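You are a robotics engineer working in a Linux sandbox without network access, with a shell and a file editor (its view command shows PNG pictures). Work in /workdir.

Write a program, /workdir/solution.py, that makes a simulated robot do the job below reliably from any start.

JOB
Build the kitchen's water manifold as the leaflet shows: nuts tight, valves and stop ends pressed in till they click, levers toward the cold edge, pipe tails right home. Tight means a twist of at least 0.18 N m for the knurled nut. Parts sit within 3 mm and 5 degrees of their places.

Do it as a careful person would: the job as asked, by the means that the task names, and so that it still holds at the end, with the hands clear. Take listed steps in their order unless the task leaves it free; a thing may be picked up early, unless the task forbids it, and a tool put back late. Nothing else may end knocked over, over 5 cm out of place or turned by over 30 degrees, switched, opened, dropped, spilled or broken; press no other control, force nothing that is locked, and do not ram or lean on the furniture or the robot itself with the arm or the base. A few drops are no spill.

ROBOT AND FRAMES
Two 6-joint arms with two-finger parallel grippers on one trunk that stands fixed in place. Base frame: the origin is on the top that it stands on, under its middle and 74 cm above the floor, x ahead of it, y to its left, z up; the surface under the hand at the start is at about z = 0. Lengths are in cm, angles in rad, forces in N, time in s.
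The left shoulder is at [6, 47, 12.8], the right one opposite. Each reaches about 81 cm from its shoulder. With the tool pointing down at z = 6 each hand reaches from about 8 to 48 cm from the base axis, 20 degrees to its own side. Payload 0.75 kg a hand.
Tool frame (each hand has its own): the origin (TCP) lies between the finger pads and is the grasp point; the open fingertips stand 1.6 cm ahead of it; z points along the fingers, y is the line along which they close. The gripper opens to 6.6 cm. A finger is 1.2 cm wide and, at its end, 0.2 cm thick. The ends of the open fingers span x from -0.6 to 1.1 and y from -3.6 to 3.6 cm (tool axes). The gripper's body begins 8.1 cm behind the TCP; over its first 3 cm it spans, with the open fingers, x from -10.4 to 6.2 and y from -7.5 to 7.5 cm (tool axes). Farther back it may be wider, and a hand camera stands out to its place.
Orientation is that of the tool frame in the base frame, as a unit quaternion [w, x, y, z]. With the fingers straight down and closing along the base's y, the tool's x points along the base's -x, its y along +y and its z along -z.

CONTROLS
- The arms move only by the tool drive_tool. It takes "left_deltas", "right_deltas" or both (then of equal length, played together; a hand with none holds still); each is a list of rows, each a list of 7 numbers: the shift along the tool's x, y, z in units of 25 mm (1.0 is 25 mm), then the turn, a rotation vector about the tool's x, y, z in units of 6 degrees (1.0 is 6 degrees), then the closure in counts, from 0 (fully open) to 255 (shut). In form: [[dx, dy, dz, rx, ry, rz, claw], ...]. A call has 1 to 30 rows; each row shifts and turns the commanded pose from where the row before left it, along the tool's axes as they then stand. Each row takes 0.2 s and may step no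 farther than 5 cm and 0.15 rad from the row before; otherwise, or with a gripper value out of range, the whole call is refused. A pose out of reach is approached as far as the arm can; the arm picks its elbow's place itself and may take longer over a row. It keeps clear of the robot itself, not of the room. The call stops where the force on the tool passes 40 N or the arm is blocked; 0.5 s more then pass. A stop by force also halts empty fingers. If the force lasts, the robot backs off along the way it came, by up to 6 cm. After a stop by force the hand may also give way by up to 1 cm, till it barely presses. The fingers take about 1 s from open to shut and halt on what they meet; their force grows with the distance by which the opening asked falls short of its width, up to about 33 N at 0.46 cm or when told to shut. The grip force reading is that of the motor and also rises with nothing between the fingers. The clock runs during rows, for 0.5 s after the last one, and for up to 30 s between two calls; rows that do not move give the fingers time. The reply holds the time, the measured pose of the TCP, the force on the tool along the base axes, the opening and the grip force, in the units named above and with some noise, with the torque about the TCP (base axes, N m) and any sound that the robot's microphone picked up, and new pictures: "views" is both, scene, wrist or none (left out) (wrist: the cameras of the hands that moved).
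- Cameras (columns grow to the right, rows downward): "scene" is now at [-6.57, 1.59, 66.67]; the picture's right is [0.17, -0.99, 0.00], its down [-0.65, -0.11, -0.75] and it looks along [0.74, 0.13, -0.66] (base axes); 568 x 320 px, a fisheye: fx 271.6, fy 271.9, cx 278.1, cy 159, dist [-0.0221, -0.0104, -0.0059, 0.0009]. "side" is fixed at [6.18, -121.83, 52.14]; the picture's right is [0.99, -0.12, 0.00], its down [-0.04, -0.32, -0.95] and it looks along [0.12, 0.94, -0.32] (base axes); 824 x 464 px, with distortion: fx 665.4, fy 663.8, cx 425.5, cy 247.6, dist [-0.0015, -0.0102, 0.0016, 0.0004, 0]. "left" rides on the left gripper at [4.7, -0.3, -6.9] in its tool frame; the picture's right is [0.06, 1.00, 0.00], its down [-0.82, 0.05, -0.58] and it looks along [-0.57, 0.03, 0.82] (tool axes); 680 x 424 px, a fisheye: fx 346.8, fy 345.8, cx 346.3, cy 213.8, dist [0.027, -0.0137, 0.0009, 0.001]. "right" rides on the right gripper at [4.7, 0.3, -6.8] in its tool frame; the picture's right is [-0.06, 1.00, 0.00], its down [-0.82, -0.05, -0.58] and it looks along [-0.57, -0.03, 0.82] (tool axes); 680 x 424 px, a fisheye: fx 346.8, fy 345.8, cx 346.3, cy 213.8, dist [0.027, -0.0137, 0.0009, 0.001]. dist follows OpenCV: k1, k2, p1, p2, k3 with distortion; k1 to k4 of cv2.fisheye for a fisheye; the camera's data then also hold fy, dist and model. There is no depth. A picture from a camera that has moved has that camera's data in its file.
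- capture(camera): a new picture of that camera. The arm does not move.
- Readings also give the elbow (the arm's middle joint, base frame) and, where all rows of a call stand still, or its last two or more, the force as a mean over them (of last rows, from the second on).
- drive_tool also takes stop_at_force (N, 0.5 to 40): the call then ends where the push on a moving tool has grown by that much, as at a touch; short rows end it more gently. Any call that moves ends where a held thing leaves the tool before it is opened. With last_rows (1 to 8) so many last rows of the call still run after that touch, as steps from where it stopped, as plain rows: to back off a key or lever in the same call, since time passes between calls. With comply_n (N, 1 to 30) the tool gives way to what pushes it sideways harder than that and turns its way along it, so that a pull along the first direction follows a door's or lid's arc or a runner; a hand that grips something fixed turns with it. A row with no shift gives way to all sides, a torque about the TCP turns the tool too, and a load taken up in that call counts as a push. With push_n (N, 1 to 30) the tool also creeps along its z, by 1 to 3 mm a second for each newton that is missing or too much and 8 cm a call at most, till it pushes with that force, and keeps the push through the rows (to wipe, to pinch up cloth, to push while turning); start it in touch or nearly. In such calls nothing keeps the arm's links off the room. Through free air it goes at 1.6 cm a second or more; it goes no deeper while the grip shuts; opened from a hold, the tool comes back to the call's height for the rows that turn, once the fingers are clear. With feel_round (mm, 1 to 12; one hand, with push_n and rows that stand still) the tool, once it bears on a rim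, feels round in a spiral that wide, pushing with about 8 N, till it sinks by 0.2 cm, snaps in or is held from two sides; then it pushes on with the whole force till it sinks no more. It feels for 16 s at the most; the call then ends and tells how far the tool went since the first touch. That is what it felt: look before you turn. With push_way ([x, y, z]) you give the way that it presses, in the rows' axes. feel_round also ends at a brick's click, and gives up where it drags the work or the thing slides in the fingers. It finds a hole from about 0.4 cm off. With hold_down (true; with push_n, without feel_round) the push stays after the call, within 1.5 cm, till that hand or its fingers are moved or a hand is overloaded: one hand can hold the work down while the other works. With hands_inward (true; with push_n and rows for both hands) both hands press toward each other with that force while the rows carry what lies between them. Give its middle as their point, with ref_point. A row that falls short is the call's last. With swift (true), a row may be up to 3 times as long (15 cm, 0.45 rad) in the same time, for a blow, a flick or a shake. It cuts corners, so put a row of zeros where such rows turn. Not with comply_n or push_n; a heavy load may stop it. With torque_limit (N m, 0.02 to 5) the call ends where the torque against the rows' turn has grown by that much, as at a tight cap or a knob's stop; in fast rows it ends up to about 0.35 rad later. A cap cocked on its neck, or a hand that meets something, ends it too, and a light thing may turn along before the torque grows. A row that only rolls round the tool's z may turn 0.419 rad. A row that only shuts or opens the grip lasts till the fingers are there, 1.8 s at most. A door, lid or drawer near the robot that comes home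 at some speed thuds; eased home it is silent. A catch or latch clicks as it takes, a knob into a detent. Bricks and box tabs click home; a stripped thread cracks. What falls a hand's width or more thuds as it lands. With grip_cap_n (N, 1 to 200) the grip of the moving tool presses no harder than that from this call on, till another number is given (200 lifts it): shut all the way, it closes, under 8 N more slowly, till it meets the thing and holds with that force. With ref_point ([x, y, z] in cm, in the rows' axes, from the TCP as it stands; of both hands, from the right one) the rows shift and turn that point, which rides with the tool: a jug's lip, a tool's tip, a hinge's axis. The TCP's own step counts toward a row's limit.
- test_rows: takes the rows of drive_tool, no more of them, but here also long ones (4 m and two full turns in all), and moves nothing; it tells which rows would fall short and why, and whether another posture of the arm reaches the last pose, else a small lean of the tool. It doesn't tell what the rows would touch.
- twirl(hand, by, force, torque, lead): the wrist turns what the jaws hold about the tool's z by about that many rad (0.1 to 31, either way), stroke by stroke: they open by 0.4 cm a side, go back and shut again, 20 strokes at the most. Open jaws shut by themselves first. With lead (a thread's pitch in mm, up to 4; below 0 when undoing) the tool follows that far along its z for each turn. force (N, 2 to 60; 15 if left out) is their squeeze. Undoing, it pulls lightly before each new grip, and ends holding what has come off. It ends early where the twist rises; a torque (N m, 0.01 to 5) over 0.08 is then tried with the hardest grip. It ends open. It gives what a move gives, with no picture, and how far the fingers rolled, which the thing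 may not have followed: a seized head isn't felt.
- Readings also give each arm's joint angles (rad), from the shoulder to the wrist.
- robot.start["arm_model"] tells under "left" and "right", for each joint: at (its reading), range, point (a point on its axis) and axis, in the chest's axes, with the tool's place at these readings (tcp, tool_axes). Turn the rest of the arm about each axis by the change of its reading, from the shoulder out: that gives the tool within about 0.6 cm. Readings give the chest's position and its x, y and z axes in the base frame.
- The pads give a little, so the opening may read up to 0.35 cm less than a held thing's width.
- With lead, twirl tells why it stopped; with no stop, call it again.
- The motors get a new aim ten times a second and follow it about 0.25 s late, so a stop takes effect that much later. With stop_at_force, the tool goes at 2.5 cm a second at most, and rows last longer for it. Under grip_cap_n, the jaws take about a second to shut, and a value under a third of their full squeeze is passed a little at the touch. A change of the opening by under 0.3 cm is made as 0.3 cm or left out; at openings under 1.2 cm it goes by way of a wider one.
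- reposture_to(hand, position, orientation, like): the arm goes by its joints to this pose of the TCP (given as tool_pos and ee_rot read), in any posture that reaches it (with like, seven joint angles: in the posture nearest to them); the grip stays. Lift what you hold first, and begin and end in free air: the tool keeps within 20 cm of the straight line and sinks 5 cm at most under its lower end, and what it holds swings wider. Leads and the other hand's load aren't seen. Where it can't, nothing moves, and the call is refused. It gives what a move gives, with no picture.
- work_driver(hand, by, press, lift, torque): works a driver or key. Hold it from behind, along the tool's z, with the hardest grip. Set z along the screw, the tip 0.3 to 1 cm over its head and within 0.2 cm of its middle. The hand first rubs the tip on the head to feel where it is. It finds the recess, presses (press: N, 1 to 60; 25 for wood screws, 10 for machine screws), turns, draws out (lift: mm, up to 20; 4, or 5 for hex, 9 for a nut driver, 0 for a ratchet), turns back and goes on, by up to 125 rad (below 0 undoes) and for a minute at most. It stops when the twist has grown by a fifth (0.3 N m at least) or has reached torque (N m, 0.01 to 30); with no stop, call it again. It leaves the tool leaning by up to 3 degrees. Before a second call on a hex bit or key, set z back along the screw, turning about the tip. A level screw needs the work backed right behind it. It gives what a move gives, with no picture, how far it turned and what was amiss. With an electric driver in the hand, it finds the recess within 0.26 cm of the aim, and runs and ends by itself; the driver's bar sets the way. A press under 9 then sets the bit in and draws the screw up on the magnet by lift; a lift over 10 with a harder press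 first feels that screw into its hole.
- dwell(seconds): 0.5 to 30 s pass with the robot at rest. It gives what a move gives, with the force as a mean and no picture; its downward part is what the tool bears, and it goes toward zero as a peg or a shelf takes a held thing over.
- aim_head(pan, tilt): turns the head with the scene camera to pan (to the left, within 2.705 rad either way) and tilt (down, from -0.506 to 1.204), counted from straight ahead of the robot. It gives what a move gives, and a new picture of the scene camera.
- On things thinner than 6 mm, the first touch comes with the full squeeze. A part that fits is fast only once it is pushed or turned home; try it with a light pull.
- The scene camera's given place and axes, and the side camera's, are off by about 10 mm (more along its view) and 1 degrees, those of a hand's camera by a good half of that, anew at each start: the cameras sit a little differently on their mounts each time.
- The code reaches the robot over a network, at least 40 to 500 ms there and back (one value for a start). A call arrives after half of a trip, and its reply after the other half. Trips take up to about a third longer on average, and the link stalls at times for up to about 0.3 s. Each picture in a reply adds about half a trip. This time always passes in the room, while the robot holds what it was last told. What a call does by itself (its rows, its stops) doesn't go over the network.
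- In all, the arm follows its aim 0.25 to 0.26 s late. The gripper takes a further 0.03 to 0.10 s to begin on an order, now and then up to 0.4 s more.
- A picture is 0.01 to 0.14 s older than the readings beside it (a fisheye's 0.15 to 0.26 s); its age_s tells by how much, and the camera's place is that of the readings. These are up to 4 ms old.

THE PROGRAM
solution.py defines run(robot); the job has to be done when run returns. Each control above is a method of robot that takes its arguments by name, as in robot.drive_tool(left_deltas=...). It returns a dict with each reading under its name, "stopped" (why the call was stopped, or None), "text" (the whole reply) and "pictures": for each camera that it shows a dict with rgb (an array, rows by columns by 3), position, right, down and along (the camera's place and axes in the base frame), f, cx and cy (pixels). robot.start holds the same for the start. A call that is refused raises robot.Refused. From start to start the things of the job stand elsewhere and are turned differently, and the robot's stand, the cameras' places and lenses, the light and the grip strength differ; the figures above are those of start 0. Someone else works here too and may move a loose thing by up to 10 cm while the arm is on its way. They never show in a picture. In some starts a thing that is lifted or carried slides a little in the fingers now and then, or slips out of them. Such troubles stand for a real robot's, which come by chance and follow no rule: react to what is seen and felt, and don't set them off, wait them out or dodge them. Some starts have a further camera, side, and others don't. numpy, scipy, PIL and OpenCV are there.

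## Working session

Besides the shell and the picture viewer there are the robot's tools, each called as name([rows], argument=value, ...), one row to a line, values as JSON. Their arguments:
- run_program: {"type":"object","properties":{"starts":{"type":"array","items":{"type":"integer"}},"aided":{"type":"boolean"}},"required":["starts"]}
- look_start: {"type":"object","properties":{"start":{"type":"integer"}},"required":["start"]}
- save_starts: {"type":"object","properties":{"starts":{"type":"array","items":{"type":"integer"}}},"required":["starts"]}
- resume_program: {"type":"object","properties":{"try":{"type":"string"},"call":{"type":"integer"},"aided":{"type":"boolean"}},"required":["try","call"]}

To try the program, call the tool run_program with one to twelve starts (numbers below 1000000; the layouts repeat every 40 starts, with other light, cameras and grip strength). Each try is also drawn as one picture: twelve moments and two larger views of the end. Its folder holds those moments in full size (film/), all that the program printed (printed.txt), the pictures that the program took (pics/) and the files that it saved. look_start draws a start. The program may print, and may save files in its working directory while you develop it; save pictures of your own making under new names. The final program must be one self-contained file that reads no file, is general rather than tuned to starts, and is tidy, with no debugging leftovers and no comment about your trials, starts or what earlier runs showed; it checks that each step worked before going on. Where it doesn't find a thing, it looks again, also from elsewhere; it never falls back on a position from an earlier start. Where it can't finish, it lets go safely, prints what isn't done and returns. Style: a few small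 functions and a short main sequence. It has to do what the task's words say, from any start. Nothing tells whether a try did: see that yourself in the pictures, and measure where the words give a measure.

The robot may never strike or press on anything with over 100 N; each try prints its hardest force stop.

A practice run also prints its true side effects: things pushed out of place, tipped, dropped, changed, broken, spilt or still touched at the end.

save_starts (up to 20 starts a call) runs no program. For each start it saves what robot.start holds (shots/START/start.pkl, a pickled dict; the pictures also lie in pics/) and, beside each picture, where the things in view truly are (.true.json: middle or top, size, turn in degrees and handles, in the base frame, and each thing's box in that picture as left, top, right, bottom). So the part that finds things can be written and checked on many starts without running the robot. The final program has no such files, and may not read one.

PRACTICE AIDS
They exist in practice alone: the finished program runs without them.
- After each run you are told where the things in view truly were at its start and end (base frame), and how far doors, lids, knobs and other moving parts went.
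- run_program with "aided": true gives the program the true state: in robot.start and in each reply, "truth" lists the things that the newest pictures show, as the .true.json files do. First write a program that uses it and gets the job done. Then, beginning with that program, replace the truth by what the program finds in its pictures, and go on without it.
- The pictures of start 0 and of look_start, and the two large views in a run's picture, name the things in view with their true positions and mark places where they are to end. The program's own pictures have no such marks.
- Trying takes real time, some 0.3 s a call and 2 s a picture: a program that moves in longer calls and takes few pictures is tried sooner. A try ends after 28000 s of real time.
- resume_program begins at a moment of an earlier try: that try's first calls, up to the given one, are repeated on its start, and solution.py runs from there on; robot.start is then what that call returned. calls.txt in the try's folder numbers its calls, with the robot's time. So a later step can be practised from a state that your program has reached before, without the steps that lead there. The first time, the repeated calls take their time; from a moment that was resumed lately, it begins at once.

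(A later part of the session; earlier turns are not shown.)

```bash
cd /workdir; ls; ls dev src runs
```

```text
dev
out
pics
runs
shots
solution.py
src
start0
dev:
__pycache__
base.py
c0.py
cal1.py
cal2.py
cal3.py
e1.py
e2.py
e3.py
e4.py
e5.py
edges.py
fing.py
fr.py
kin.py
logger.py
meas.py
mont.py
tab.py

runs:
002_start1
004_start0
005_start0
006_start0
007_start0
008_start0
008_start4
008_start7

src:
a_geom.py
b_arm.py
```

```bash
cd /workdir; cat src/a_geom.py src/b_arm.py dev/logger.py dev/e5.py
```

```text
"""Builds the water manifold of the leaflet. Lengths in cm, poses as 4 x 4 matrices in the base frame."""
import cv2
import numpy as np
from numpy.linalg import inv, norm
from scipy.optimize import least_squares
from scipy.spatial.transform import Rotation

DEG = np.pi / 180


# ---------------------------------------------------------------- poses

def turn(x=0.0, y=0.0, z=0.0):
    out = np.eye(4)
    out[:3, :3] = cv2.Rodrigues(np.array([x, y, z], float))[0]
    return out


def shift(x=0.0, y=0.0, z=0.0):
    out = np.eye(4)
    out[:3, 3] = x, y, z
    return out


def step(six):
    """The pose given by a rotation vector and a shift."""
    return shift(*six[3:]) @ turn(*six[:3])


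def gap(a, b):
    """The step that leads from pose a to pose b, in a's axes."""
    d = inv(a) @ b
    return np.r_[Rotation.from_matrix(d[:3, :3]).as_rotvec(), d[:3, 3]]


def apply(pose, points):
    return np.asarray(points, float) @ pose[:3, :3].T + pose[:3, 3]


def unit(v):
    return v / (norm(v, axis=-1, keepdims=True) + 1e-12)


def heading(v):
    return np.arctan2(v[1], v[0])


def wrap(angle):
    return (angle + np.pi) % (2 * np.pi) - np.pi


def hand_pose(point, azimuth, lean=0.0):
    """A tool at the point with its fingers down, leaning so that they point toward the azimuth."""
    return shift(*point) @ turn(z=azimuth) @ turn(y=np.pi - lean)


# ---------------------------------------------------------------- arms

UPPER, FORE, HAND, CRANK = np.hypot(5.95, 30), 30.0, 19.975, np.arctan2(5.95, 30)
JOINT_LOW = np.array([-2.9, -1.2, 0.45, -1.7, 0.3, -2.98])
JOINT_HIGH = np.array([2.9, 1.18, 2.8, 1.7, 2.14, 2.98])
DRAG = np.array([0.1, 1.0, 0.5, 0.2, 0.25, 0.15]) * DEG
ROW_UNITS = np.array([6 * DEG] * 3 + [2.5] * 3)
FULL_OPENING = 6.6


class Arm:
    """One arm. Its readings are corrected by joint offsets and a camera mount that calibrate() finds."""

    def __init__(self, robot, side):
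        self.robot, self.side, self.sign = robot, side, 1 if side == "left" else -1
        self.shoulder = np.array([6.0, 47.0 * self.sign, 12.8])
        self.offsets, self.mount = np.zeros(6), np.eye(4)
        self.claw = 0
        self.take(robot.start)
        self.command = self.reading

    def take(self, reply):
        w, x, y, z = reply[self.side + "_ee_rot"]
        self.reading = shift(*reply[self.side + "_tool_pos"]) @ turn(*Rotation.from_quat([x, y, z, w]).as_rotvec())
        self.joints = np.delete(reply[self.side + "_joint angles"], 2)
        self.opening = reply[self.side + "_opening"]
        self.force = np.array(reply[self.side + "_force"])
        self.reply = reply

    def forward(self, q):
        s = -self.sign
        return (shift(*self.shoulder) @ turn(z=s * q[0]) @ turn(y=q[1]) @ shift(5.95, 0, 30) @ turn(y=q[2])
                @ shift(z=FORE) @ turn(z=s * q[3]) @ turn(y=q[4]) @ turn(z=s * q[5]) @ shift(z=HAND))

    def inverse(self, pose):
        s = -self.sign
        wrist = pose[:3, 3] - HAND * pose[:3, 2] - self.shoulder
        bend = np.arccos(np.clip((wrist @ wrist - UPPER ** 2 - FORE ** 2) / (2 * UPPER * FORE), -1, 1))
        rise = np.arctan2(norm(wrist[:2]), wrist[2]) - np.arctan2(FORE * np.sin(bend), UPPER + FORE * np.cos(bend))
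        r = (turn(z=heading(wrist)) @ turn(y=rise + bend))[:3, :3].T @ pose[:3, :3]
        return np.array([s * heading(wrist), rise - CRANK, bend + CRANK, s * heading(r[:, 2]),
                         np.arccos(np.clip(r[2, 2], -1, 1)), s * np.arctan2(r[2, 1], -r[2, 0])])

    def joints_for(self, pose):
        return self.inverse(pose) - self.offsets

    def room(self, pose):
        """How far (rad) the joints stay inside their working range at this pose; below 0 it is out of reach."""
        q = self.joints_for(pose)
        return min((q - JOINT_LOW).min(), (JOINT_HIGH - q).min())

    def correction(self, q, offsets):
        return self.forward(q + offsets) @ inv(self.forward(q))

    @property
    def pose(self):
        return self.correction(self.joints, self.offsets) @ self.reading

    def send(self, commands, views="none", **options):
        """Plays the commanded poses, one a row; returns why the call stopped, or None."""
        for first in range(0, len(commands), 30):
            rows = []
            for command in commands[first:first + 30]:
                six = gap(self.command, command) / ROW_UNITS
                rows.append([*map(float, six[3:]), *map(float, six[:3]), self.claw])
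                self.command = command
            last = first + 30 >= len(commands)
            self.take(self.robot.drive_tool(**{self.side + "_deltas": rows}, views=views if last else "none", **options))
            if self.reply["stopped"]:
                self.command = self.reading
                return self.reply["stopped"]
        return None

    def between(self, start, goal, pace):
        """Poses along the straight line, turning as the joints do; the last is the goal."""
        a, b = self.inverse(start), self.inverse(goal)
        count = int(np.ceil(max(norm(goal[:3, 3] - start[:3, 3]) / pace, abs(b - a).sum() / 0.3,
                                norm(gap(start, goal)[:3]) / 0.1, abs(b - a)[5] / 0.1, 1)))
        poses = []
        for k in np.linspace(0, 1, count + 1)[1:-1]:
            swung = self.forward(a + k * (b - a))
            straight = swung.copy()
            straight[:3, 3] = start[:3, 3] + k * (goal[:3, 3] - start[:3, 3])
            poses.append((swung, straight))
        fits = all(self.room(straight) > -0.15 for _, straight in poses)
        return [pair[fits] for pair in poses] + [goal]

    def move(self, *goals, pace=3.0, rest=0, **options):
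        commands, q = [self.command], self.joints
        for goal in goals:
            target = self.joints_for(goal)
            commands += self.between(commands[-1], self.forward(target + DRAG * np.tanh((target - q) / DEG)), pace)
            q = target
        return self.send(commands[1:] + commands[-1:] * rest, **options)

    def grip(self, opening, **options):
        self.claw = int(round(255 * np.clip(1 - opening / FULL_OPENING, 0, 1)))
        return self.send([self.command] * 2, **options)


import pickle, sys, time, traceback
np.set_printoptions(precision=2, suppress=True, linewidth=200)
class Logger:
    def __init__(s,robot):
        s._r=robot; s.start=robot.start; s.Refused=robot.Refused; s.log=[('start',{},s.strip(robot.start))]; s.truth=robot.start.get('truth'); s.n=0
    def strip(s,r):
        r=dict(r); r['pictures']={k:{a:b for a,b in v.items() if a!='rgb'} for k,v in r.get('pictures',{}).items()}; return r
    def __getattr__(s,n):
        def f(**kw):
            r=getattr(s._r,n)(**kw); s.log.append((n,kw,s.strip(r))); s.truth=r.get('truth',s.truth); s.n+=1; return r
        return f
    def save(s): pickle.dump(s.log,open('log.pkl','wb'))
def run(robot):
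    robot=Logger(robot)
    try: main(robot)
    finally: robot.save()
def main(robot):
    L=Arm(robot,'left'); R=Arm(robot,'right'); rng=np.random.default_rng(1)
    t=robot.start['truth'][0]; C=np.array([*t['centre'][:2],0.6])
    if abs(t['centre'][0]-31.2)<.01 and abs(t['centre'][1]-7.5)<.01:
      for p,az,lean in (([30,12,14],-.9,0),([30,-2,16],-1.,.6),([35,40,14],0,0)):
        G=hand_pose(p,az,lean); q0=L.inverse(G); up=L.inverse(shift(z=2)@G)-q0
        L.move(G)
        for name,H,n in (('hook4',np.where(abs(up)>.5*DEG,np.sign(up),1)*np.array([1.5,3,2.5,1.5,1.5,1.5])*DEG,4),('hook10',np.where(abs(up)>.5*DEG,np.sign(up),1)*np.array([1.5,3,2.5,1.5,1.5,1.5])*DEG,10),('dither',np.array([.8,2,1.5,1,1,1])*DEG,0)):
            E=[];X=[]
            for k in range(8):
                q=q0+rng.normal(0,.2*DEG,6)
                ks=[.5,1,1]+list(np.linspace(1,0,n+1)[1:]) if n else [a*s for a,s in zip(np.repeat(np.linspace(1,.1,8),2),[1,1,-1,-1]*4)]+[0]
                L.send([L.forward(q+H*a) for a in ks]+[L.forward(q)])
                E.append(np.degrees(L.inverse(L.reading)-q)); X.append(L.reading[:3,3]-L.forward(q)[:3,3])
            print(p,name,np.sign(H),'mean',np.mean(E,0),'std',np.std(E,0),'pos std',np.std(X,0))
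    for A in (L,R):
        if A is R: L.move(hand_pose([30,50,25],0))
        az0=heading(C-A.shoulder); k=0
        A.move(hand_pose([30,20*A.sign,28],az0))
        while k<24:
            far=k%3==0
            az=az0+rng.uniform(-1,1)*(.5 if far else 2.2); lean=rng.uniform(.3,.7) if far else rng.uniform(-.6,.6)
            G=hand_pose([0,0,0],az,lean)@turn(x=rng.uniform(-.35,.35))
            v=(G@turn(y=-rng.uniform(14,25)*DEG))[:3,2]
            cam=C+[rng.uniform(-2,2),rng.uniform(-2,2),0]+v*(rng.uniform(21,32))/v[2]
            G[:3,3]=cam-G[:3,:3]@[4.7,0,-6.9]; p=G[:3,3]
            if A.room(G)<.05 or p[0]>36 or p[2]<14 or p[0]<16 or (G@shift(z=-20))[0,3]<14: continue
            k+=1
            A.move(G,rest=2,views='wrist')
```

```bash
cd /workdir; cat dev/kin.py dev/edges.py dev/cal1.py dev/c0.py dev/fing.py dev/meas.py dev/mont.py dev/tab.py
```

```text
import numpy as np, cv2, pickle, glob, json
from scipy.spatial.transform import Rotation as Rot
np.set_printoptions(precision=3, suppress=True, linewidth=200)
def quat2R(q): return Rot.from_quat([q[1],q[2],q[3],q[0]]).as_matrix()
def rotv(v): return cv2.Rodrigues(np.array(v,float))[0]
def logR(R): return Rot.from_matrix(R).as_rotvec()
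def T(R=np.eye(3),t=(0,0,0)):
    M=np.eye(4); M[:3,:3]=R; M[:3,3]=t; return M
inv=np.linalg.inv
def loadrun(d):
    log=pickle.load(open(d+'/log.pkl','rb'))
    files={c:sorted(glob.glob(d+f'/pics/*_{c}.png'),key=lambda f:int(f.split('/')[-1].split('_')[0])) for c in ('left','right','scene','side')}
    for n,kw,r in log:
        for c,p in r['pictures'].items():
            p['file']=files[c].pop(0)
    return log
def rgb(p): return cv2.imread(p['file'])[:,:,::-1]
J=[0,1,3,4,5,6]
def zero_model(m):
    at=np.array(m['at'])[J]; P=np.array(m['point'])[J]+[0,0,12.8]; A=np.array(m['axis'])[J]; A/=np.linalg.norm(A,axis=1)[:,None]
    M=np.eye(4); Ps=[];As=[]
    for p,a,q in zip(P,A,at):
        Ps.append(M[:3,:3]@p+M[:3,3]); As.append(M[:3,:3]@a)
        R=rotv(-a*q); M=M@T(R,p-R@p)
    return np.array(Ps),np.array(As),M@T(np.array(m['tool_axes']).T,np.array(m['tcp'])+[0,0,12.8])
def campose(p):
    R=np.array([p['right'],p['down'],p['along']]).T
    u,_,v=np.linalg.svd(R); return T(u@v,p['position'])
def proj(p,X):
    r=np.hypot(X[...,0],X[...,1])+1e-12; th=np.arctan2(r,X[...,2]); t2=th*th; k=p['dist']
    d=th*(1+t2*(k[0]+t2*(k[1]+t2*(k[2]+t2*k[3]))))/r
    return np.stack([p['f']*d*X[...,0]+p['cx'],p['fy']*d*X[...,1]+p['cy']],-1)
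def unproj(p,uv):
    uv=np.array(uv,float); x=(uv[...,0]-p['cx'])/p['f']; y=(uv[...,1]-p['cy'])/p['fy']; d=np.hypot(x,y)+1e-12; th=d.copy(); k=p['dist']
    for _ in range(6):
        t2=th*th; th=d/(1+t2*(k[0]+t2*(k[1]+t2*(k[2]+t2*k[3]))))
    s=np.sin(th)/d
    return np.stack([x*s,y*s,np.cos(th)],-1)
def app(M,X): return X@M[:3,:3].T+M[:3,3]
def ortho(p,im,camT,objT,xr,yr,z,res):
    xs=np.arange(xr[0],xr[1],res); ys=np.arange(yr[1],yr[0],-res)
    X=np.stack([*np.meshgrid(xs,ys),np.full((len(ys),len(xs)),z)],-1)
    uv=proj(p,app(inv(camT)@objT,X)).astype(np.float32)
    return cv2.remap(np.ascontiguousarray(im),uv[...,0],uv[...,1],cv2.INTER_CUBIC)
def yawT(x,y,z,a): return T(rotv([0,0,np.radians(a)]),[x,y,z])
def chain(side):
    sy=1 if side=='left' else -1
    P=np.array([[6,47*sy,12.8],[6,47*sy,12.8],[11.95,47*sy,42.8],[11.95,47*sy,62.8],[11.95,47*sy,72.8],[11.95,47*sy,83.27]])
    A=np.array([[0,0,-sy],[0,1,0],[0,1,0],[0,0,-sy],[0,1,0],[0,0,-sy]],float)
    return P,A,T(np.eye(3),[11.95,47*sy,92.775])
def fk(side,q,full=False):
    P,A,M0=chain(side); M=np.eye(4); Ps=[];As=[];Ms=[]
    for p,a,x in zip(P,A,q):
        Ps.append(M[:3,:3]@p+M[:3,3]); As.append(M[:3,:3]@a)
        R=rotv(a*x); M=M@T(R,p-R@p); Ms.append(M)
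    return (M@M0,np.array(Ps),np.array(As),Ms) if full else M@M0
def ik(side,G,q):
    q=np.array(q,float)
    for _ in range(30):
        M,P,A,_m=fk(side,q,True); e=np.r_[G[:3,3]-M[:3,3],20*logR(G[:3,:3]@M[:3,:3].T)]
        if np.linalg.norm(e)<1e-6: break
        Jm=np.r_[np.cross(A,M[:3,3]-P).T,20*A.T]
        q+=np.linalg.solve(Jm.T@Jm+1e-3*np.eye(6),Jm.T@e)
    return q
def readT(r,side): return T(quat2R(r[side+'_ee_rot']),r[side+'_tool_pos'])
def readq(r,side): return np.array(r[side+'_joint angles'])[J]
def grav(side,q):
    M,P,A,Ms=fk(side,q,True); P0=chain(side)[0]
    com=[P0[0],P0[1]+[2,0,20],P0[2]+[0,0,10],P0[3]+[0,0,5],P0[4]+[0,0,5],P0[5]+[0,0,0]]; m=[.8,.8,.32,.41,.12,.8]
    C=np.array([app(Mi,np.array(c)) for Mi,c in zip(Ms,com)]); tau=np.zeros(6)
    for j in range(6):
        for k in range(j,6): tau[j]+=A[j]@np.cross((C[k]-P[j])/100,[0,0,-9.81*m[k]])
    return tau
from kin import *
from scipy.optimize import least_squares
CH={'red':[1,-1.15,0],'blue':[-.9,0,1],'grey':[-.8,0,1],'dark':[-.33,-.33,-.33],'lum':[.33,.33,.33]}
def seg(a,b,ch,step=.4,m=.12):
    a=np.array(a,float);b=np.array(b,float);L=np.linalg.norm(b-a);n=max(2,int(round(L/step)))
    t=np.linspace(m/L,1-m/L,n)[:,None]
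    return np.c_[a+t*(b-a),np.tile((b-a)/L,(n,1)),np.tile(CH[ch],(n,1))]
def segn(a,b,ch,n):
    a=np.array(a,float);b=np.array(b,float);L=np.linalg.norm(b-a)
    t=((np.arange(n)+.5)/n)[:,None]
    return np.c_[a+t*(b-a),np.tile((b-a)/L,(n,1)),np.tile(CH[ch],(n,1))]
def rect(x0,x1,y0,y1,z,ch,nx,ny):
    c=[(x0,y0,z),(x1,y0,z),(x1,y1,z),(x0,y1,z)]
    return np.vstack([segn(c[i],c[(i+1)%4],ch,(nx,ny)[i%2]) for i in range(4)])
def circ(c,r,ch,n=24,sign=1):
    a=np.arange(n)*2*np.pi/n; e=np.c_[np.cos(a),np.sin(a),0*a]; t=np.c_[-np.sin(a),np.cos(a),0*a]
    return np.c_[np.array(c)+r*e,sign*t,np.tile(CH[ch],(n,1))]
def measure(p,im,M,E,W,thr=4):
    X=app(M,E[:,:3]); uv=proj(p,X); d=proj(p,X+.01*E[:,3:6]@M[:3,:3].T)-uv; d/=np.linalg.norm(d,axis=1)[:,None]+1e-12
    n=np.c_[d[:,1],-d[:,0]]  # to the inside (left of the tangent seen from the camera)
    s=np.arange(-W-2,W+2.01,.5)
    prof=0
    for k in (-1,0,1):
        g=(uv[:,None]+s[None,:,None]*n[:,None]+k*d[:,None]).astype(np.float32)
        prof=prof+cv2.remap(im,g[...,0],g[...,1],cv2.INTER_LINEAR,borderMode=cv2.BORDER_REPLICATE)/3
    v=np.einsum('nlc,nc->nl',prof,E[:,6:9])
    g=cv2.GaussianBlur(np.gradient(v,axis=1)*2,(9,1),1.4)[:,3:-3]; s=s[3:-3]
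    i=np.argmax(g[:,1:-1],1)+1; r=np.arange(len(i))
    a,b,c=g[r,i-1],g[r,i],g[r,i+1]
    off=s[i]+.5*np.clip(.5*(a-c)/(a-2*b+c-1e-9),-1,1)
    tg=uv+off[:,None]*n
    h,w=im.shape[:2]
    ok=(b>thr)&(b>=a)&(b>=c)&(X[:,2]>0)&(tg[:,0]>3)&(tg[:,0]<w-4)&(tg[:,1]>3)&(tg[:,1]<h-4)
    return tg,n,ok,b
def expT(x): return T(rotv(x[:3]),x[3:6])
def fit(p,im,M,E,Ws=(12,6,3),thr=6):
    for W in Ws:
        tg,n,ok,b=measure(p,im,M,E,W,thr)
        f=lambda x:np.sum((proj(p,app(M@expT(x),E[ok,:3]))-tg[ok])*n[ok],1)
        o=least_squares(f,np.zeros(6),loss='cauchy',f_scale=max(.4,W/6),x_scale=[.05]*3+[1]*3,max_nfev=30)
        M=M@expT(o.x)
    return M,o.fun,ok
def draw(p,im,M,E,col=(0,255,0),k=1):
    for u in proj(p,app(M,E[:,:3])): cv2.circle(im,(int((u[0]+.5)*k),int((u[1]+.5)*k)),1 if k>2 else 0,col,-1)
import sys; sys.path.insert(0,'/workdir/dev')
from edges import *
def plate(a):
    x,y0,y1,y2,y3=a
    return np.vstack([rect(-x,x,y0,y1,.6,'red',30,6),rect(-x,x,y2,y3,.6,'red',30,3),rect(-x,x,-y1,-y0,.6,'blue',30,6),rect(-x,x,-y3,-y2,.6,'blue',30,3),rect(-13.5,13.5,-8.5,8.5,.6,'grey',30,20)])
def init(p,im,PL,E):
    res=.2
    o=ortho(p,im,campose(p),PL,(-22,22),(-16,16),0.5,res); s=o.sum(2)+30
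    m=np.clip((o[...,0]-1.6*o[...,1])/s*10,0,1)-np.clip((o[...,2]-1.4*o[...,0])/s*10,0,1)
    best=None
    for sc in (.95,1,1.05,1.1,1.15):
      for a in (-6,-3,0,3,6):
        X=np.stack(np.meshgrid(np.arange(-12,12,res),np.arange(11,-11,-res)),-1)@rotv([0,0,np.radians(a)])[:2,:2]/sc
        ay=abs(X[...,1]); t=(abs(X[...,0])<8.5)*(((ay>2.6)&(ay<5.4))|((ay>6.6)&(ay<8)))*np.sign(X[...,1])
        c=cv2.matchTemplate(m.astype(np.float32),t.astype(np.float32),cv2.TM_CCORR)/np.sqrt((t**2).sum())
        _,v,_,l=cv2.minMaxLoc(c)
        if best is None or v>best[0]: best=(v,sc,a,-22+l[0]*res+12,16-l[1]*res-11)
    v,sc,a,x,y=best
    M0=inv(campose(p))@PL
    P=E[:,:3]; Q=app(yawT(x,y,0,a),P*[sc,sc,1]); uv=proj(p,app(M0,Q))
    o=least_squares(lambda x:(proj(p,app(M0@expT(x),P))-uv).ravel(),np.zeros(6))
    return M0@expT(o.x)
def run(d,PL,a):
    log=loadrun(d); out=[]
    for i,(n,kw,r) in enumerate(log):
        if n!='capture': continue
        p=r['pictures'][kw['camera']]; im=rgb(p).astype(np.float32); E=plate(a)
        M=init(p,im,PL,E); M,f,ok=fit(p,im,M,E,(10,7,4,3,2))
        out.append(dict(i=i,side=kw['camera'],p=p,im=im,M=M,r=r,good=(abs(f)<.7).sum(),rms=np.median(abs(f))))
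    return log,out
if __name__=='__main__':
    a=[8.5,2.6,5.4,6.6,8.0]
    log,out=run('/workdir/runs/006_start0',yawT(31.2,7.5,0,-86),a)
    print([(int(o['good']),round(o['rms'],2)) for o in out])
    for it in range(3):
        G=[o for o in out if o['good']>150]
        ms=[measure(o['p'],o['im'],o['M'],plate(a),2.5,6) for o in G]
        def f(x):
            E=plate(x); return np.concatenate([np.sum((proj(o['p'],app(o['M'],E[m[2],:3]))-m[0][m[2]])*m[1][m[2]],1) for o,m in zip(G,ms)])
        a=least_squares(f,a,loss='cauchy',f_scale=.4).x; print(a,np.median(abs(f(a))))
        for o in out:
            o['M'],ff,ok=fit(o['p'],o['im'],o['M'],plate(a),(3,2)); o['good']=(abs(ff)<.7).sum(); o['rms']=np.median(abs(ff))
    print([(int(o['good']),float(round(o['rms'],2))) for o in out])
    for o in out: del o['im']
    pickle.dump((log,out),open('/workdir/out/cal0.pkl','wb'))
import sys; sys.path.insert(0,'/workdir/dev')
from edges import *
MC={'left':T(np.array([[.06,-.816,-.575],[.998,.049,.034],[0,-.576,.818]]),[4.697,-.307,-6.729]),'right':T(np.array([[-.061,-.816,-.575],[.998,-.05,-.035],[0,-.576,.817]]),[4.7,.298,-6.814])}
for k in MC: u,_,v=np.linalg.svd(MC[k][:3,:3]); MC[k][:3,:3]=u@v
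OFF={'left':np.radians([-0.923,0.125,0.178,-1.183,2.94,0.316]),'right':np.radians([-1.622,-0.326,-0.142,3.769,1.479,-1.259])}
CAM={'left':np.r_[np.radians([.054,.147,.163]),-.394,-.683,.12],'right':np.r_[np.radians([.235,.585,.306]),.07,-.445,1.829]}
def aik(side,G):
    sy=1 if side=='left' else -1
    w=G[:3,3]-19.975*G[:3,2]-[6,47*sy,12.8]; az=np.arctan2(w[1],w[0]); r=np.hypot(w[0],w[1]); d=np.linalg.norm(w); L1=np.hypot(5.95,30); b=np.arctan2(5.95,30)
    e=np.arccos(np.clip((d*d-L1*L1-900)/(60*L1),-1,1)); q2=np.arctan2(r,w[2])-np.arctan2(30*np.sin(e),L1+30*np.cos(e))-b; q3=e+b
    R=(rotv([0,0,az])@rotv([0,q2+q3,0])).T@G[:3,:3]
    q5=np.arccos(np.clip(R[2,2],-1,1)); q4=np.arctan2(R[1,2],R[0,2]); q6=np.arctan2(R[2,1],-R[2,0])
    return np.array([-sy*az,q2,q3,-sy*q4,q5,-sy*q6])
def truecam(side,p):
    q=aik(side,campose(p)@inv(MC[side])); return fk(side,q+OFF[side])@MC[side]@expT(CAM[side])
def pic(f):
    p=json.load(open(f[:-4]+'.json')); p['file']=f; return p
def grid(o,xr,yr,res):
    o=np.ascontiguousarray(o[:,:,::-1])
    for x in range(int(np.ceil(xr[0])),int(xr[1])+1):
        u=int((x-xr[0])/res); cv2.line(o,(u,0),(u,6),(0,255,0)); cv2.putText(o,str(x),(u-4,18),0,.35,(0,255,0))
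        for y in range(int(np.ceil(yr[0])),int(yr[1])+1): cv2.circle(o,(u,int((yr[1]-y)/res)),1,(0,255,0),-1)
    for y in range(int(np.ceil(yr[0])),int(yr[1])+1): cv2.putText(o,str(y),(0,int((yr[1]-y)/res)+3),0,.35,(0,255,0))
    return o
import sys; sys.path.insert(0,'/workdir/dev')
from edges import *
from mont import load,mont
def fingers(a,o):
    xa,ya,xb,yb=a[:4]; E=[]
    for s in (1,-1):
        A=np.array([xa,s*(o/2+ya),1.6]); B=np.array([xb,s*(o/2+yb),1.6])
        O=A+[a[4],s*a[5],-3]; I=B+[a[6],s*a[7],-4]
        for u,v,n in ((O,A,14),(A,B,5),(B,I,14)):
            E.append(segn(u,v,'dark',n) if s>0 else segn(v,u,'dark',n))
    return np.vstack(E)
obs=[]
for s in range(40):
    st=load(s)
    for side in ('left','right'):
        p=st['pictures'][side]; obs.append(dict(k=(s,side),p=p,im=p['rgb'].astype(np.float32),o=6.61,C=inv(readT(st,side))@campose(p)))
log=loadrun('/workdir/runs/006_start0')
for i,(n,kw,r) in enumerate(log):
    if n=='capture' and len(log)-16<i<len(log)-2:
        p=r['pictures']['right']; obs.append(dict(k=(0,'right'),p=p,im=rgb(p).astype(np.float32),o=log[i-1][2]['right_opening']))
MC={'left':T(np.array([[.06,-.816,-.575],[.998,.049,.034],[0,-.576,.818]]),[4.7,-.3,-6.73]),'right':T(np.array([[-.06,-.816,-.575],[.998,-.049,-.034],[0,-.576,.818]]),[4.7,.3,-6.81])}
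for k in MC: u,_,v=np.linalg.svd(MC[k][:3,:3]); MC[k][:3,:3]=u@v
# rough start from hand-picked pixels in the right pictures of start 0
px={6.61:[(199,166),(207,198),(482,147),(476,183),(100,212),(580,203),(165,365),(530,365)],3.5:[(261,160),(266,194),(417,149),(415,187),(150,213),(520,207),(232,365),(460,365)]}
p=obs[1]['p']
def f(x):
    M=inv(MC['right']@T(np.eye(3),x[8:11])); R=[]
    for o,P in px.items():
        X=np.array([[x[0],-o/2-x[1],1.6],[x[2],-o/2-x[3],1.6],[x[0],o/2+x[1],1.6],[x[2],o/2+x[3],1.6]])
        R+=list((proj(p,app(M,X))-P[:4]).ravel())
    return np.r_[R,(x[0]+x[2])*100]
x=least_squares(f,[.6,.1,-.6,0,.5,2,-1,0,0,0,1.]).x; print(x,f(x).round(1))
a=np.r_[x[:4],.9,1.7,-1.2,0]
def coarse(o,a):
    E=fingers(a,o['o']); g=cv2.GaussianBlur(np.log(o['im'].mean(2)+20),(0,0),2); best=None
    ts=np.stack(np.meshgrid(np.arange(-1.5,1.6,.1),np.arange(-1.5,1.6,.1),np.arange(-2.6,2.7,.2)),-1).reshape(-1,3)
    M=inv(MC[o['k'][1]]); X=app(M,E[:,:3]); uv=proj(o['p'],X); d=proj(o['p'],X+.01*E[:,3:6]@M[:3,:3].T)-uv; d/=np.linalg.norm(d,axis=1)[:,None]; n=np.c_[d[:,1],-d[:,0]]
    U=proj(o['p'],X[None]-ts[:,None]).astype(np.float32); n=n.astype(np.float32)
    sm=lambda U:cv2.remap(g,U[...,0],U[...,1],cv2.INTER_LINEAR)
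    sc=np.clip(sm(U-4*n)-sm(U+4*n),-1,.7).mean(1); return ts[sc.argmax()],sc.max()
Tt={}
for o in obs:
    if o['k'] not in Tt: Tt[o['k']],o['sc']=coarse(o,a)
keys=list(Tt); t=np.array([Tt[k] for k in keys])
for W in (14,8,5,3,2):
    Ms=lambda t,o:inv(MC[o['k'][1]]@T(np.eye(3),t[keys.index(o['k'])]))
    ms=[measure(o['p'],o['im'],Ms(t,o),fingers(a,o['o']),W,5) for o in obs]
    def f(x):
        a=x[:8]; t=x[8:].reshape(-1,3); F={oo:fingers(a,oo) for oo in set(o['o'] for o in obs)}
        return np.concatenate([np.sum((proj(o['p'],app(Ms(t,o),F[o['o']][m[2],:3]))-m[0][m[2]])*m[1][m[2]],1) for o,m in zip(obs,ms)]+[[(a[0]+a[2])*300],t.ravel()*.3])
    r=least_squares(f,np.r_[a,t.ravel()],loss='soft_l1',f_scale=.5,max_nfev=8); a=r.x[:8]; t=r.x[8:].reshape(-1,3); print(W,a,np.median(abs(r.fun)),np.median(t,0),t.std(0),t[:2].ravel())
print(np.sort(t,0)[[0,1,2,-3,-2,-1]])
ims=[]
for o in obs[0:4]+obs[-2:]:
    im=o['im'][:,:,::-1].astype(np.uint8).copy(); draw(o['p'],im,Ms(t,o),fingers(a,o['o']),k=1); ims.append(im[100:400,60:620])
cv2.imwrite('/workdir/out/a.png',mont(ims,3))
import sys; sys.path.insert(0,'/workdir/dev')
from c0 import *
from mont import mont
from cal1 import plate
log=loadrun('/workdir/runs/007_start0')
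caps=[(kw['camera'],r['pictures'][kw['camera']]) for n,kw,r in log if n=='capture']
PL=yawT(31.2,7.5,0,-86)@expT([0,0,.019,-.57,-.015,0])
def br(p): return (255*(rgb(p)/255.)**.7).astype(np.uint8)
def O(sp,obj,xr,yr,z,res,cam=None):
    s,p=sp; return grid(ortho(p,br(p),truecam(s,p) if cam is None else cam,obj,xr,yr,z,res),xr,yr,res)
def pcam(sp):
    s,p=sp; M,f,ok=fit(p,rgb(p).astype(np.float32),inv(truecam(s,p))@PL,plate([8.5,2.6,5.4,6.7,8.1]),(4,2)); return inv(M)
RX=T(rotv([np.pi/2,0,0])); RY=T(np.array([[0,0,1],[1,0,0],[0,1,0.]]))
if __name__=='__main__':
    r5=lambda n:(n.split('_')[1],pic(f'/workdir/runs/005_start0/pics/{n}.png'))
    ims=[O(caps[2],np.eye(4),(-15,-7),(-1,7),1.0,.02,pcam(caps[2])),
     O(caps[1],RY,(-1,7),(-1,7),-11.0,.02,pcam(caps[1])),
     O(caps[1],RY,(-1,7),(-1,7),-12.4,.02,pcam(caps[1])),
     O(caps[0],RX,(-15,-7),(-1,7),0,.02,pcam(caps[0]))]
    HM=yawT(27.5,40.2,0,-90)
    a=mont(ims,4)
    b=mont([O(caps[6],HM,(-16,16),(-3,3),5.5,.02),O(caps[6],HM,(-16,16),(-3,3),2.5,.02),O(r5('018_left'),HM@RX,(-16,16),(0,6),0,.02)],1)
    cv2.imwrite('/workdir/out/a.png',np.vstack([a,b]))
import cv2, numpy as np, pickle, sys
def load(s): return pickle.load(open(f'/workdir/shots/{s}/start.pkl','rb'))
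def mont(ims, cols):
    h=max(i.shape[0] for i in ims); w=max(i.shape[1] for i in ims)
    rows=(len(ims)+cols-1)//cols
    M=np.zeros((rows*h,cols*w,3),np.uint8)
    for k,i in enumerate(ims):
        M[k//cols*h:k//cols*h+i.shape[0],k%cols*w:k%cols*w+i.shape[1]]=i
    return M
if __name__=='__main__':
    for a in (0,10):
        ims=[]
        for s in range(a,a+10):
            im=load(s)['pictures']['scene']['rgb'][:,:,::-1][80:].copy()
            im=cv2.resize(im,None,fx=1.5,fy=1.5,interpolation=cv2.INTER_CUBIC)
            cv2.putText(im,str(s),(5,25),0,0.8,(0,255,0),2)
            ims.append(im)
        cv2.imwrite(f'/workdir/out/m{a}.png',mont(ims,2))
import json, glob
for s in range(40):
    t=json.load(open(f'/workdir/shots/{s}/pics/000_scene.true.json'))['things']
    d={}
    for x in t: d.setdefault(x['name'],[]).append(x)
    f=lambda x:f"({x['centre'][0]:.0f},{x['centre'][1]:.0f},{x['centre'][2]:.1f} y{x['yaw']:.0f} t{x['tilt']})"
    print(s,' '.join(n[:4]+':'+''.join(f(x) for x in d.get(n,[])) for n in ['manifold wall plate','hot manifold','cold manifold','bridge clamp','blue stem valve']), {k[:8]:len(v) for k,v in d.items() if k not in ['manifold wall plate','hot manifold','cold manifold','bridge clamp','blue stem valve']})
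```

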